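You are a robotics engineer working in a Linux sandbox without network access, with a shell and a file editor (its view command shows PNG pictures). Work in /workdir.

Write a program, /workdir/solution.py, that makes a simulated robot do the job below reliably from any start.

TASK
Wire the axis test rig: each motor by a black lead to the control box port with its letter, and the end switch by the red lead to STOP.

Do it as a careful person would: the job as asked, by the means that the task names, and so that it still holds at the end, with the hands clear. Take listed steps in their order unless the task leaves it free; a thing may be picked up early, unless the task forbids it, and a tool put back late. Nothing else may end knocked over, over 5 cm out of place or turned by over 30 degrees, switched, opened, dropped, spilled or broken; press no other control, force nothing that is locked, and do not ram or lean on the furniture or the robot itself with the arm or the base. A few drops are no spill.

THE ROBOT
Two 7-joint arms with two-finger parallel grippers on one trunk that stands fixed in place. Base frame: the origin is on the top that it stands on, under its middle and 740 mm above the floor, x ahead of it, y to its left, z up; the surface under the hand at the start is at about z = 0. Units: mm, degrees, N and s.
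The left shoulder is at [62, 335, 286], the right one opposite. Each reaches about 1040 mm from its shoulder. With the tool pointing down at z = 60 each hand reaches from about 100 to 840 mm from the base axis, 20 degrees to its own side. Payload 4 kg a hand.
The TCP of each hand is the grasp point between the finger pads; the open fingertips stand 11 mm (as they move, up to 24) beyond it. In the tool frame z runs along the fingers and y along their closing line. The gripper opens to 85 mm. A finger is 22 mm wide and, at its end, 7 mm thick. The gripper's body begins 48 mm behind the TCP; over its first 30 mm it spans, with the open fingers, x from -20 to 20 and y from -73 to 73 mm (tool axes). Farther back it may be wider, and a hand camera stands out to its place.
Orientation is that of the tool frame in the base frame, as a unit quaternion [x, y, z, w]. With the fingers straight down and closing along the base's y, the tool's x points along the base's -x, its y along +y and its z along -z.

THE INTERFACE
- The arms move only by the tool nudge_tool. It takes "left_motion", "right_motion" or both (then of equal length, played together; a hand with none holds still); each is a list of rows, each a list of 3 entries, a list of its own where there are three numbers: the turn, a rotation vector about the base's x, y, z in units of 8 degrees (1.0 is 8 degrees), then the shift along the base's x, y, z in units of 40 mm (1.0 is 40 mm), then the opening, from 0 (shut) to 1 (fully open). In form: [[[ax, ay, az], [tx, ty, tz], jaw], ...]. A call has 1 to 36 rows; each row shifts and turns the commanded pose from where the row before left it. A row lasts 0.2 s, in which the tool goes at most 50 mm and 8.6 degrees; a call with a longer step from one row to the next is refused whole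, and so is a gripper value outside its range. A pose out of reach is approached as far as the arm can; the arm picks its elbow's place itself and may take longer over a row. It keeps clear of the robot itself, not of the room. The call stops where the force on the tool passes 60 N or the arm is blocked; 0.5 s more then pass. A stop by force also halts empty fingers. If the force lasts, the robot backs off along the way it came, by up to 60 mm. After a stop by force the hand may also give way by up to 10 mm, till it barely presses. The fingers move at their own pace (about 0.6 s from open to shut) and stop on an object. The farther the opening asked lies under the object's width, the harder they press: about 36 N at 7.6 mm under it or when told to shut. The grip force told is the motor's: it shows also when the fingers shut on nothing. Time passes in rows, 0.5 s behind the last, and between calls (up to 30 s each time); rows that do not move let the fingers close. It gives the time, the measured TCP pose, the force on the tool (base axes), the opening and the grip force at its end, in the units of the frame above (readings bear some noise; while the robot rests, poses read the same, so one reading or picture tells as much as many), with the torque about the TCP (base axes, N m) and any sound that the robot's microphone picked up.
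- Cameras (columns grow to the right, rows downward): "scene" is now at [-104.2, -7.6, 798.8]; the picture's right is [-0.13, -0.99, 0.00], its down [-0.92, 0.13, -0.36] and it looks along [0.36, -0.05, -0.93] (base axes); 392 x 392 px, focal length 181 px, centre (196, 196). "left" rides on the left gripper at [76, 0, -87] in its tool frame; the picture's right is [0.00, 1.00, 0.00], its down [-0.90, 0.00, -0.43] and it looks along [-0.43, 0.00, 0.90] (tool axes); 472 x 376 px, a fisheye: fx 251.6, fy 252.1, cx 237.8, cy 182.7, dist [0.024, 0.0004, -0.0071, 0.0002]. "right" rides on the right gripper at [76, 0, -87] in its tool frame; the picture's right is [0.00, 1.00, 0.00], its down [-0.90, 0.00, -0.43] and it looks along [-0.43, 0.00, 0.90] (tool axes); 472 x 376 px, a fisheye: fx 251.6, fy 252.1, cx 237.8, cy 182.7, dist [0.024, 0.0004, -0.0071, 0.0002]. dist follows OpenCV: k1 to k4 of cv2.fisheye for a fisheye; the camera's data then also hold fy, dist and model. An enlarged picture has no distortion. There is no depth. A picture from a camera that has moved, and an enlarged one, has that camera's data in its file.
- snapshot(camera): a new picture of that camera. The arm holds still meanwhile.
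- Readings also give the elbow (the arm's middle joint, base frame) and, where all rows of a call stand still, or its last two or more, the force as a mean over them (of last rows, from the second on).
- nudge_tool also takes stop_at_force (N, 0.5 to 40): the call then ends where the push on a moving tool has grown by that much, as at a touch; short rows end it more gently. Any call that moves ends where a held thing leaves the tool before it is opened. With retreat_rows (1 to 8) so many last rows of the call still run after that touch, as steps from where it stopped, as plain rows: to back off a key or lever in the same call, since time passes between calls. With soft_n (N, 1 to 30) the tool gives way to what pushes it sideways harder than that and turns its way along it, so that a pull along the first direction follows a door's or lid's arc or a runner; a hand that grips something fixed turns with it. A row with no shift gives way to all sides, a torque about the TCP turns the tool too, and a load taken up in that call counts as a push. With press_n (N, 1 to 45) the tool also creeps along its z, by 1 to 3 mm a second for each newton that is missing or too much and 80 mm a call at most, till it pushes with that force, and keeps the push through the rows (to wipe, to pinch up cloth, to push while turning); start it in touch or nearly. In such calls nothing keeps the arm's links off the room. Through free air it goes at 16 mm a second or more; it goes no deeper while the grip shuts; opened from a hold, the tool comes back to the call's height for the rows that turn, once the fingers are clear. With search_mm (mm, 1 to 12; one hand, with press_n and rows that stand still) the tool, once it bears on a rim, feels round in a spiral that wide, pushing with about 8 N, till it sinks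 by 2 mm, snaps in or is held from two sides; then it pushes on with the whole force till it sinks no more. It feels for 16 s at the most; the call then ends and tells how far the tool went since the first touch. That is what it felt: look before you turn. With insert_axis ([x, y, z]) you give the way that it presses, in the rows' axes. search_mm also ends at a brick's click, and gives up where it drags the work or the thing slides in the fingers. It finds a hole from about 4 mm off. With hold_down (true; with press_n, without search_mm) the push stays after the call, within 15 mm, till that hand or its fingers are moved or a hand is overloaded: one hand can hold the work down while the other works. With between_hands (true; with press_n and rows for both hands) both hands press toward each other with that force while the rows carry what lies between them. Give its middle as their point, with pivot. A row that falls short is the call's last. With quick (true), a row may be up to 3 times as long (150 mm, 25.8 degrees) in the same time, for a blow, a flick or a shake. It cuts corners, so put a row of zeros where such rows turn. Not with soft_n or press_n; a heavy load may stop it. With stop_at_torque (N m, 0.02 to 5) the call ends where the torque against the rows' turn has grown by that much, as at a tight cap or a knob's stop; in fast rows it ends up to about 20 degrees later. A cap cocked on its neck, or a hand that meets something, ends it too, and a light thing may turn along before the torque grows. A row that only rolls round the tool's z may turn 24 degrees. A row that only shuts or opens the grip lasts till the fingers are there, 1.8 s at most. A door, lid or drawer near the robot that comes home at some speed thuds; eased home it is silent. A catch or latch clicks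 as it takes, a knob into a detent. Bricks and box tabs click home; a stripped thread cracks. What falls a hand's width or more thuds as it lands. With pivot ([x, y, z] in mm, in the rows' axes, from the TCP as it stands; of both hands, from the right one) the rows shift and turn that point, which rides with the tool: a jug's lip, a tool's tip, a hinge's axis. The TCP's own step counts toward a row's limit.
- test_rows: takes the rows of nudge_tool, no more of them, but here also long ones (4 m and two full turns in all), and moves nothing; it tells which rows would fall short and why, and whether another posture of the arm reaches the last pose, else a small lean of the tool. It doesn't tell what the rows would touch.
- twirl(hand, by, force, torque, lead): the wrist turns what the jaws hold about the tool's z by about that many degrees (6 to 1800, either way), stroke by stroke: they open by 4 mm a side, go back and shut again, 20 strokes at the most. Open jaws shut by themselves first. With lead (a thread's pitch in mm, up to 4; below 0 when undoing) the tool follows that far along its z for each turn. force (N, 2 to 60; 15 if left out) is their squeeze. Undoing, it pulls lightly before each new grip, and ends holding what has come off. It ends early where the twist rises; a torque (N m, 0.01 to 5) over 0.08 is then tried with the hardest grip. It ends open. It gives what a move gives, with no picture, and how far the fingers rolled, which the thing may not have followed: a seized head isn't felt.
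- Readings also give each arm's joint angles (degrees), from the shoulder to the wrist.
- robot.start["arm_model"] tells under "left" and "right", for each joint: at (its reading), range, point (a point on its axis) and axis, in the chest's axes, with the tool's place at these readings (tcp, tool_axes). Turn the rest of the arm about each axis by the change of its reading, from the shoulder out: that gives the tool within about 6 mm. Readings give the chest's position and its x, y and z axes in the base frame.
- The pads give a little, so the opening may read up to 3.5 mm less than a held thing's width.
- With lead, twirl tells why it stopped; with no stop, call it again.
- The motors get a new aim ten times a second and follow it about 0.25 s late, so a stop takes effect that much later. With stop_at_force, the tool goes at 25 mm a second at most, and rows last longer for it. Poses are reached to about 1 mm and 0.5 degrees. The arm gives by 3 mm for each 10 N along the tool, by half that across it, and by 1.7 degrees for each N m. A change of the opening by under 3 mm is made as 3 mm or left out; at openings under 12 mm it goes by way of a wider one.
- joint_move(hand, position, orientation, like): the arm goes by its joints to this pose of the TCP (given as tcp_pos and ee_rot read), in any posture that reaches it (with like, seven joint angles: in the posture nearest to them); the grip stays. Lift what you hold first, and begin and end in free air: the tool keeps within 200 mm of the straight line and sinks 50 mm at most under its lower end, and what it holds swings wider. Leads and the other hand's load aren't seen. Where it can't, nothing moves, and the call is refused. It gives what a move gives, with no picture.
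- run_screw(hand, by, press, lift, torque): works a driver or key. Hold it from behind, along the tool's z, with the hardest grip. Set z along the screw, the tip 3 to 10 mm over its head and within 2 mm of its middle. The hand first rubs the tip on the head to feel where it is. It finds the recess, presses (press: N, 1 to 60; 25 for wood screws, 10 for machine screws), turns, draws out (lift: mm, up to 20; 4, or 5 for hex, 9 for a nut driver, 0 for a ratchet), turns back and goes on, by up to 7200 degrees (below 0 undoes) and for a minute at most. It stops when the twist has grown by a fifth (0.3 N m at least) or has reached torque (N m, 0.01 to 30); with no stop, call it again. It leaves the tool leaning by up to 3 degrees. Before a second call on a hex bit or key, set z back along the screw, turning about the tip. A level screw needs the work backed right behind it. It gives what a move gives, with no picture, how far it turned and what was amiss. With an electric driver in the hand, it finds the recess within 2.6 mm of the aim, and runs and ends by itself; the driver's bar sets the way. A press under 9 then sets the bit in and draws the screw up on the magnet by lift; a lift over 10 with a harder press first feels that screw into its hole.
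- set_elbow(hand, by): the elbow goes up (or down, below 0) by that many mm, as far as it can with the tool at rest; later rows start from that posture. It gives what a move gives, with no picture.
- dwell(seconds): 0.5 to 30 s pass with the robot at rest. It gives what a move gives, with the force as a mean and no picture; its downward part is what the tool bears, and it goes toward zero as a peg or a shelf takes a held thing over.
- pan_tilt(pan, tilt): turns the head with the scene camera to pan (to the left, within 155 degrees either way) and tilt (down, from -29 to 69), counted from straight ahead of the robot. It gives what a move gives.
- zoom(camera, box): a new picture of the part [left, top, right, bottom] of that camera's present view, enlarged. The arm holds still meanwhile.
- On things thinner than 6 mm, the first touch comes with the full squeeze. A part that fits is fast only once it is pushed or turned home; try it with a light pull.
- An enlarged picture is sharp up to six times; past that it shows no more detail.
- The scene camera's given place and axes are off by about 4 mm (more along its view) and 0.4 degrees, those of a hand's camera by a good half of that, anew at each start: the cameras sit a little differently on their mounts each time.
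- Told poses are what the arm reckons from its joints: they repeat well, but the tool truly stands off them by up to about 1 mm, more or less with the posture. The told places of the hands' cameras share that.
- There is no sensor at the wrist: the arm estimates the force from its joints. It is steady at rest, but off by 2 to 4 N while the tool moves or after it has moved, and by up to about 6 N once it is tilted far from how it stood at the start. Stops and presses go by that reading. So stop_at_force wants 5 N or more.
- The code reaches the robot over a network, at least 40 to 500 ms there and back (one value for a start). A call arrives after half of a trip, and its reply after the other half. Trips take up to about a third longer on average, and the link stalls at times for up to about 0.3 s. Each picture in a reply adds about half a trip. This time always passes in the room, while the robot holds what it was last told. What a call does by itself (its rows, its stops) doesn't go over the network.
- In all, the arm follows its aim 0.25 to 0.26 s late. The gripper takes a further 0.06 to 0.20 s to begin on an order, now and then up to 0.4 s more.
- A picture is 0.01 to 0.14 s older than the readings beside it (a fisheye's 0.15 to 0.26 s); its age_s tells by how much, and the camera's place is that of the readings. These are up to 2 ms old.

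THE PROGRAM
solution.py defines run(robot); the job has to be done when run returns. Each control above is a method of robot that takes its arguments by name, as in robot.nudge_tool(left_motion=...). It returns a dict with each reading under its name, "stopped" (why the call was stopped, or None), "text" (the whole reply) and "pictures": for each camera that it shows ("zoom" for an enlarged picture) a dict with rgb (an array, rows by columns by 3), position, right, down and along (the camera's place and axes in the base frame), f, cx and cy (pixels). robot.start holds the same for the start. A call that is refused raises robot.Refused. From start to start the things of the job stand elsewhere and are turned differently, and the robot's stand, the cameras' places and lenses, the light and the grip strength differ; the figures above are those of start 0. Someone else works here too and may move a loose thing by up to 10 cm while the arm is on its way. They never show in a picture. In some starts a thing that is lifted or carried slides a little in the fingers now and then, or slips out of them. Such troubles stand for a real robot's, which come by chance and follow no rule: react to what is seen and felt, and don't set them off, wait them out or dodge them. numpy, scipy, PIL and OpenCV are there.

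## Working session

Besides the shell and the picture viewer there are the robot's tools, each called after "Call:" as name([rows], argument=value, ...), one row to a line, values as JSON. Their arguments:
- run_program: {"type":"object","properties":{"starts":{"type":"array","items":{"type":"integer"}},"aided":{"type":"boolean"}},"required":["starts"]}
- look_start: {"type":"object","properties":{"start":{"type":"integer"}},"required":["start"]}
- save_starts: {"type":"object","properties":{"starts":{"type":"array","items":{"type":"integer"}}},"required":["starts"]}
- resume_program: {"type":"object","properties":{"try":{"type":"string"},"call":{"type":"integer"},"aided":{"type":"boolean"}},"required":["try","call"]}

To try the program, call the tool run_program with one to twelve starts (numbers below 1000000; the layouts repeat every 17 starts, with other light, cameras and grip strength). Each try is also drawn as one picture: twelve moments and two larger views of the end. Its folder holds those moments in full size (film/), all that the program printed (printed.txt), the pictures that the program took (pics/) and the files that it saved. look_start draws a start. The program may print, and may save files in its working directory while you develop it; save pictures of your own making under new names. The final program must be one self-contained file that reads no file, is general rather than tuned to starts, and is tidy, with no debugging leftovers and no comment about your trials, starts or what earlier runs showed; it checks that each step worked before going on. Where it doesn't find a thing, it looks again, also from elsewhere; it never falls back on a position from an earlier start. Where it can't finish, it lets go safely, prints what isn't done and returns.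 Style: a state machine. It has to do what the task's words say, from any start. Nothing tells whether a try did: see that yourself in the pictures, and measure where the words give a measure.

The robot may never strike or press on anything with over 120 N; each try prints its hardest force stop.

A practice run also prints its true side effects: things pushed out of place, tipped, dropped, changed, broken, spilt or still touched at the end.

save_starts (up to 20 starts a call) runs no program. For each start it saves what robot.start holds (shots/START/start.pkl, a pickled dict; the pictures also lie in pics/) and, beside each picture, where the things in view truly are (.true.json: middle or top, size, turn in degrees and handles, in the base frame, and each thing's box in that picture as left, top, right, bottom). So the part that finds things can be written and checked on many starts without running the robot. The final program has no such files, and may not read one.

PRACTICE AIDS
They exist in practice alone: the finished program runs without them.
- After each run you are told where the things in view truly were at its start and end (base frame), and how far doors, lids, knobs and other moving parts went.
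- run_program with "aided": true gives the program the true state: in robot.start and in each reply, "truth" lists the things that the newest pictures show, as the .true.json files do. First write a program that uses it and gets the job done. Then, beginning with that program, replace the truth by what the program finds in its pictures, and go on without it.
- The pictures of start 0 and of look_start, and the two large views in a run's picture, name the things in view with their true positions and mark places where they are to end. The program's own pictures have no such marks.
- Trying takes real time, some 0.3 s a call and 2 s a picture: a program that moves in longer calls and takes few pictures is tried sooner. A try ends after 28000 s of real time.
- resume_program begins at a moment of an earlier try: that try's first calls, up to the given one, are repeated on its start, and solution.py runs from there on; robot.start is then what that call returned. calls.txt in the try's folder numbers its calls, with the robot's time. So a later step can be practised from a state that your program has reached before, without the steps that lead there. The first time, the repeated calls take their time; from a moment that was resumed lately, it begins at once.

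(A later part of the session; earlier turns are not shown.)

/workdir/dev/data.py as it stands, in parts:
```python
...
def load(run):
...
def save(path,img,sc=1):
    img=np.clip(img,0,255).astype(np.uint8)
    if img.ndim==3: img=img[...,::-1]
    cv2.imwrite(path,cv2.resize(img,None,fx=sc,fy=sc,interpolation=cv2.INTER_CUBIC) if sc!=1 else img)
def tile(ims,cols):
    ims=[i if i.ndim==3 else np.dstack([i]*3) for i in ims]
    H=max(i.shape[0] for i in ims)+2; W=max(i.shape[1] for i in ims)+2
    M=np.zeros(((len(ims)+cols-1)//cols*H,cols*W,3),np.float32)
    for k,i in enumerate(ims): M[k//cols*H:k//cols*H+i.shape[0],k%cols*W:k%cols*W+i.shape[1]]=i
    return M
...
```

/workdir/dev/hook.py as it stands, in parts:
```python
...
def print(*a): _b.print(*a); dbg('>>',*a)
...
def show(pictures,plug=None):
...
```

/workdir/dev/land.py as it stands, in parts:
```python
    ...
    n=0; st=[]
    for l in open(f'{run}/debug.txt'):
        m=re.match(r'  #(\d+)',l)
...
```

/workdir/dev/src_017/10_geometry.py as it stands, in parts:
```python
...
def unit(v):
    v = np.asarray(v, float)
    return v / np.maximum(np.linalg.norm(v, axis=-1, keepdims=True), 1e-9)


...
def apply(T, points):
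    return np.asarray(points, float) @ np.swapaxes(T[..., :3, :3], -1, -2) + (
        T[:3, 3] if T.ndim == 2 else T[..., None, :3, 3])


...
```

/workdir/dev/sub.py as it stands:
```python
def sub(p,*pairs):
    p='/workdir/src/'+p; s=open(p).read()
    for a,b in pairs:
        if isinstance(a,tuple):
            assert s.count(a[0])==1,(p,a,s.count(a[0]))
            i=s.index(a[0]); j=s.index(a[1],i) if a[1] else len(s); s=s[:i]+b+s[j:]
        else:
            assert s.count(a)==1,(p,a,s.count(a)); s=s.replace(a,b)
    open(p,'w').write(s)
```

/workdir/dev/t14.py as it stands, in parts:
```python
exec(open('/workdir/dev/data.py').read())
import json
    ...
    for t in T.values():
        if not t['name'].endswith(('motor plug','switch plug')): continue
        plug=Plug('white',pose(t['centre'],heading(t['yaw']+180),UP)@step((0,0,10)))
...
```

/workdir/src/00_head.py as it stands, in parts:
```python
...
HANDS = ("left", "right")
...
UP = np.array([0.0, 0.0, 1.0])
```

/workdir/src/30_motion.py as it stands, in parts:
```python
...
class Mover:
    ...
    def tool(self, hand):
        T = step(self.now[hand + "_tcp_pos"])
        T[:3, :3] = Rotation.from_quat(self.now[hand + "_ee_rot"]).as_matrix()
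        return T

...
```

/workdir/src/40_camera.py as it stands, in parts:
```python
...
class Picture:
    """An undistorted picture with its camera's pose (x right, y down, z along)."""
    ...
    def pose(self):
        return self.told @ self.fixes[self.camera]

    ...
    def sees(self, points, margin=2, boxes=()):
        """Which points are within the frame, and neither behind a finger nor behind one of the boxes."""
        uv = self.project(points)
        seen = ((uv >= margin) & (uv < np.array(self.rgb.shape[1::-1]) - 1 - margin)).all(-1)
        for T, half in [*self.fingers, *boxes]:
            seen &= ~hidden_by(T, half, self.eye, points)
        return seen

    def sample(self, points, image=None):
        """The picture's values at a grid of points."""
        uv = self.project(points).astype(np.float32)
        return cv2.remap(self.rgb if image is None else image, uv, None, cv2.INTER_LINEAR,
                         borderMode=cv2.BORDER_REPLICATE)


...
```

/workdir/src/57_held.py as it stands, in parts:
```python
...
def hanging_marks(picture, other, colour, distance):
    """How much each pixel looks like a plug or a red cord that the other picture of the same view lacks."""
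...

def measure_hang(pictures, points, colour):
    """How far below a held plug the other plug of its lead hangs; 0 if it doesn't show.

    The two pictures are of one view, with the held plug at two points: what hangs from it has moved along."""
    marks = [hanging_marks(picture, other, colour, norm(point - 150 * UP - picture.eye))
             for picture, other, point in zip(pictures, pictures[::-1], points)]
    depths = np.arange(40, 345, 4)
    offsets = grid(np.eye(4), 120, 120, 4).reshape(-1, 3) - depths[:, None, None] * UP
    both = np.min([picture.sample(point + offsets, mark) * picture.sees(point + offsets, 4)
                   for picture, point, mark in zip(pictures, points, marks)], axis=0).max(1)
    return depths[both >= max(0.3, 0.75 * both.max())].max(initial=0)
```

View /workdir/dev/a.png

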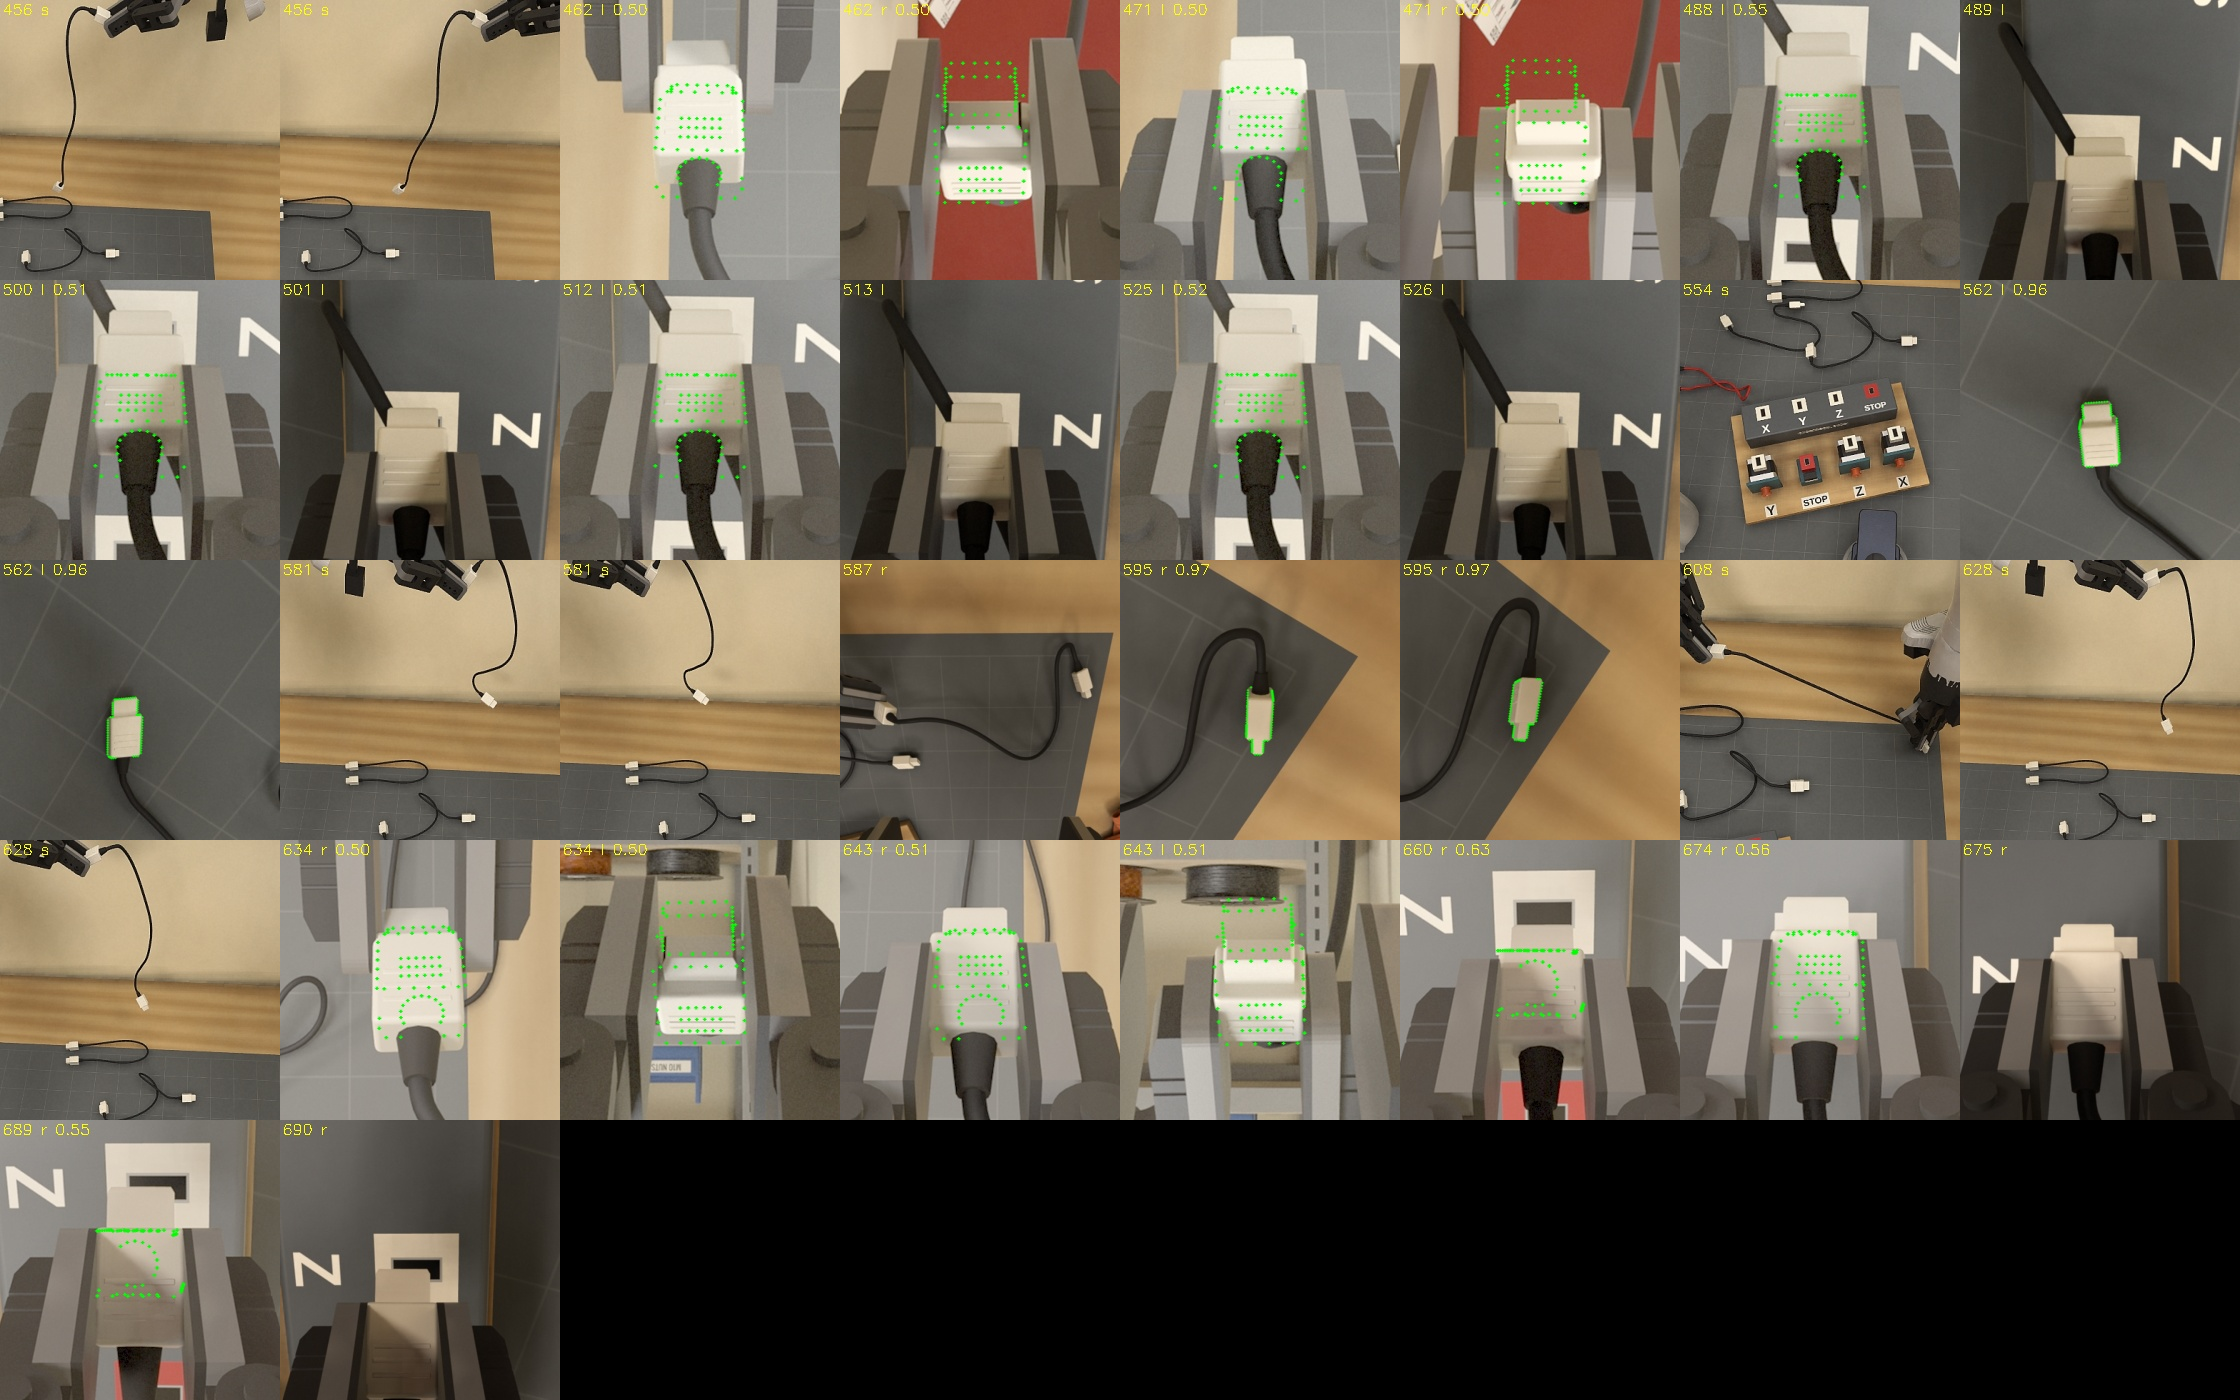

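```bash
cd /workdir; cat > dev/t15.py <<'P'
exec(open('/workdir/dev/data.py').read())
import re
out=[]
for run in sorted(glob.glob('/workdir/runs/020_*')):
    name=run.split('/')[-1]
    start,pics,fixes=load(name); byn={p.n:p for p in pics}
    n=0; z=[]; col='white'
    for l in open(run+'/debug.txt'):
        m=re.match(r'  #(\d+) (\w+)',l)
        if m and m[2]=='zoom': z.append(int(m[1]))
        if l.startswith('TARGET'): col='red' if re.match(r'TARGET \[ ?(90\.|-3\d\.\d? +-2\d|-3\d\.\d? +-3)',l) else 'white'
        if l.startswith('HANG'):
            pts=[np.array([float(x) for x in a.split(',')]) for a in re.findall(r'array\(\[([^\]]*)\]',l)][-2:]
            P=[byn[z[-2]],byn[z[-1]]]; offs=[]
            for p,pt in zip(P,pts):
                ts=[np.array(t['centre'])-pt for t in p.truth if t['name']==('switch plug' if col=='red' else 'motor plug')]
                ts=[t for t in ts if norm(t)>22 and norm(t[:2])<170 and t[2]>-330 and pt[2]+t[2]>90]
                offs.append(min(ts,key=lambda t:norm(t[:2])) if ts else None)
            hand=min(HANDS,key=lambda h:norm(P[0].m.tool(h)[:3,3]-pts[0]))
            for p in P: p.raw=None; p.rgb=p.rgb.astype(np.uint8)
            out.append((name,z[-1],col,P,pts,offs,P[0].m.tool(hand)))
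for o in out:
    for p in o[3]: p.m=None
pickle.dump([(a,b,c,[p.__dict__ for p in P],d,e,f) for a,b,c,P,d,e,f in out],open('dev/hang.pkl','wb'))
for name,n,col,P,pts,offs,T in out:
    if offs[0] is None or offs[1] is None: print(name[9:],n,'none',offs); continue
    d=unit((T[:3,0]+T[:3,2]*0)*[1,1,0]); F=pose((0,0,0),UP,d)
    print(f"{name[9:]}:{n}{col[0]} {apply(inv(F),offs[0]).round().astype(int).tolist()} d{norm(offs[1]-offs[0]):.0f}".replace(', ',','),end='  ')
P
python dev/t15.py | fold -w 220
```

```text
0:88w [-71,25,-255] d18  0:158w [-80,8,-261] d3  0:205w [-58,16,-282] d12  0:398w [-86,12,-262] d13  0:466w [-65,11,-241] d12  0:630w [-34,45,-251] d12  0:711w [-13,55,-261] d11  0:912r [-12,25,-24] d1  0:983r [-12,24,-2
3] d1  0:1050r [-15,26,-26] d1  0:1097r [-54,35,-258] d11  0:1247w [-66,29,-242] d14  0:1294w [-65,24,-281] d10  1:84w [-76,7,-277] d16  1 131 none [None, None]
1:262w [-24,-55,-252] d17  1:309w [-57,-10,-281] d13  1:429w [-42,-35,-248] d11  1:476w [-66,-28,-260] d7  1:523w [-75,7,-171] d9  1 570 none [None, None]
1:652w [-38,31,-234] d14  1:699w [-67,16,-264] d12  1:758w [-36,-63,-227] d18  1:830w [-40,-55,-229] d9  13:83w [-85,-9,-277] d7  13:130w [-82,-10,-301] d6  13:190w [-75,-12,-192] d5  13:237w [-79,0,-301] d6  13:295w [-6
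0,-42,-253] d8  13:365w [-53,-49,-249] d9  13:445w [-43,-58,-228] d9  13:517w [-56,-38,-232] d5  13:564w [-64,-34,-298] d8  13:623w [-49,-51,-261] d10  13:670w [-57,-37,-297] d6  13:806w [-49,42,-280] d7  13:853w [-61,38
,-304] d7  13:990w [-65,-30,-233] d6  13:1067w [-76,25,-241] d4  13:1114w [-71,3,-290] d8  13:1212w [-54,34,-257] d3  16:83w [-76,6,-258] d6  16:130w [-69,-5,-291] d8  16:190w [-60,9,-235] d6  16:237w [-60,9,-276] d8  16
:296w [-69,-6,-255] d7  16:343w [-55,-12,-304] d9  16:403w [-67,-41,-248] d11  16:455w [-75,-28,-293] d11  16:580w [-59,-33,-220] d5  16:627w [-64,-32,-279] d4  16:765w [-32,-49,-251] d6  16:812w [-38,-43,-270] d5  2:85w
 [-81,-8,-262] d7  2:133w [-79,17,-302] d1  2:192w [-79,-33,-262] d14  2:238w [-88,0,-285] d2  2:297w [-78,-15,-256] d6  2:344w [-79,6,-281] d1  2:419w [-83,-2,-238] d3  2:469w [-77,7,-268] d5  2:603w [-15,33,-87] d1  2:
651w [-60,32,-253] d7  2:891w [-76,5,-255] d4  2:960w [-66,1,-256] d6  2:1007w [-69,-7,-296] d1  4:87w [-69,14,-260] d7  4:134w [-71,24,-289] d5  4:237w [-67,-8,-254] d6  4:284w [-50,-11,-316] d5  4:343w [-63,51,-246] d8
  4:390w [-76,12,-276] d7  4:520w [-93,9,-199] d3  4:569w [-73,11,-302] d4  4:628w [-58,-37,-260] d9  4:695w [-70,22,-240] d6  4:741w [-82,8,-264] d1  4:945w [-70,14,-246] d6  4:993w [-77,8,-260] d1  4:1127w [-76,6,-215]
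 d3  4:1173w [-69,4,-249] d3  7:84w [-43,29,-95] d5  7:150w [-65,-15,-90] d4  7:216w [-63,-17,-101] d5  7:263w [-69,-1,-303] d7  7:397w [-78,7,-281] d12  7 444 none [None, None]
7:503w [-79,-30,-243] d6  7:552w [-79,-20,-303] d4  7:693w [-72,-52,-264] d15  7:740w [-73,3,-308] d2  7:815w [-64,40,-241] d8  7:862w [-66,12,-299] d10  7:996w [-59,35,-244] d10  7:1043w [-71,11,-287] d6  7:1177w [-62,4
3,-239] d12  7:1249w [-64,33,-239] d11  7:1317w [-80,18,-242] d15  7:1364w [-65,12,-296] d4  9:86w [-65,-23,-241] d11  9:155w [-54,-24,-250] d12  9:223w [-50,-17,-254] d16  9:293w [-73,9,-171] d5  9 341 none [None, None]
9:402w [-82,-9,-221] d9  9:449w [-85,4,-282] d3  9:508w [-78,8,-235] d12  9:555w [-78,4,-280] d12  9:652w [-43,-28,-220] d9  9:701w [-58,-26,-260] d10  9:760w [-77,38,-165] d7  9:807w [-55,17,-298] d13  9:941w [-58,25,-2
48] d11  9:989w [-53,17,-281] d13  9:1119w [9,14,-258] d12  9:1251w [-66,31,-215] d6  9:1298w [-60,34,-215] d5  
```

```bash
cd /workdir; python - <<'P'
exec(open('dev/sub.py').read())
sub('57_held.py',(("def measure_hang",None),'''def measure_hang(pictures, points, colour):
    """How far the far end of a lead hangs below the point that it hangs from; 0 if it doesn't show.

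    The two pictures are of one view, with the lead moved from the first point to the second between them."""
    depths = np.arange(40, 345, 4)
    found = []
    for picture, other, point in zip(pictures, pictures[::-1], points):
        marks = hanging_marks(picture, other, colour, norm(point - 150 * UP - picture.eye))
        across = unit(np.cross(point - picture.eye, UP))
        spots = point + np.arange(-80, 81, 3)[:, None] * across - depths[:, None, None] * UP
        seen = (picture.sample(spots, marks) * picture.sees(spots, 4)).max(1)
        found.append(depths[seen >= max(0.3, 0.7 * seen.max())].max(initial=0))
    return np.mean(found) if min(found) else max(found)

'''))
P
cat > dev/t16.py <<'P'
exec(open('/workdir/dev/data.py').read())
D=pickle.load(open('dev/hang.pkl','rb')); E=[]; ims=[]
for name,n,col,ds,pts,offs,T in D:
    P=[]
    for d in ds:
        p=Picture.__new__(Picture); p.__dict__=dict(d); p.rgb=p.rgb.astype(np.float32); P.append(p)
    back=-60*unit(T[:3,0]*[1,1,0])
    h=measure_hang(P,[p+back for p in pts],col)
    t=-offs[0][2] if offs[0] is not None else -1
    E.append((t,h))
    if abs(h-t-8)>55 or t<205:
        print(f'{name[9:]}:{n}{col[0]} {t:.0f}/{h:.0f}',end='  ')
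        if abs(h-t-8)>55:
            for p,o,pt in zip(P,P[::-1],pts):
                im=p.rgb.copy(); m=hanging_marks(p,o,col,700); im[...,1]=np.maximum(im[...,1],255*m); im[...,0]*=1-m; im[...,2]*=1-m
                cv2.putText(im,f'{name[9:]}:{n} {t:.0f}/{h:.0f}',(2,18),0,.6,(255,0,255),2); ims.append(cv2.resize(im,(260,260)))
E=np.array(E); e=(E[:,1]-E[:,0])[E[:,0]>205]; print('\n',np.percentile(e,(0,5,16,50,84,95,100)),np.sort(E[E[:,0]>205,1])[:12])
save('dev/a.png',tile(ims[:32],8))
P
python dev/t16.py
```

```text
0:711w 261/332  0:912r 24/56  0:983r 23/62  0:1050r 26/62  1:131w -1/344  1:262w 252/326  1:523w 171/182  1:570w -1/336  1:758w 227/294  13:190w 192/206  13:365w 249/338  13:445w 228/324  13:623w 261/342  13:806w 280/344  13:853w 304/0  16:765w 251/328  16:812w 270/340  2:603w 87/122  4:520w 199/218  7:84w 95/114  7:150w 90/102  7:216w 101/116  7:444w -1/344  7:693w 264/340  9:293w 171/198  9:341w -1/344  9:760w 165/232  
 [-304.3   -21.43   -8.33   23.05   52.65   73.36   95.8 ] [  0. 192. 192. 206. 208. 210. 212. 212. 216. 230. 234. 238.]
```

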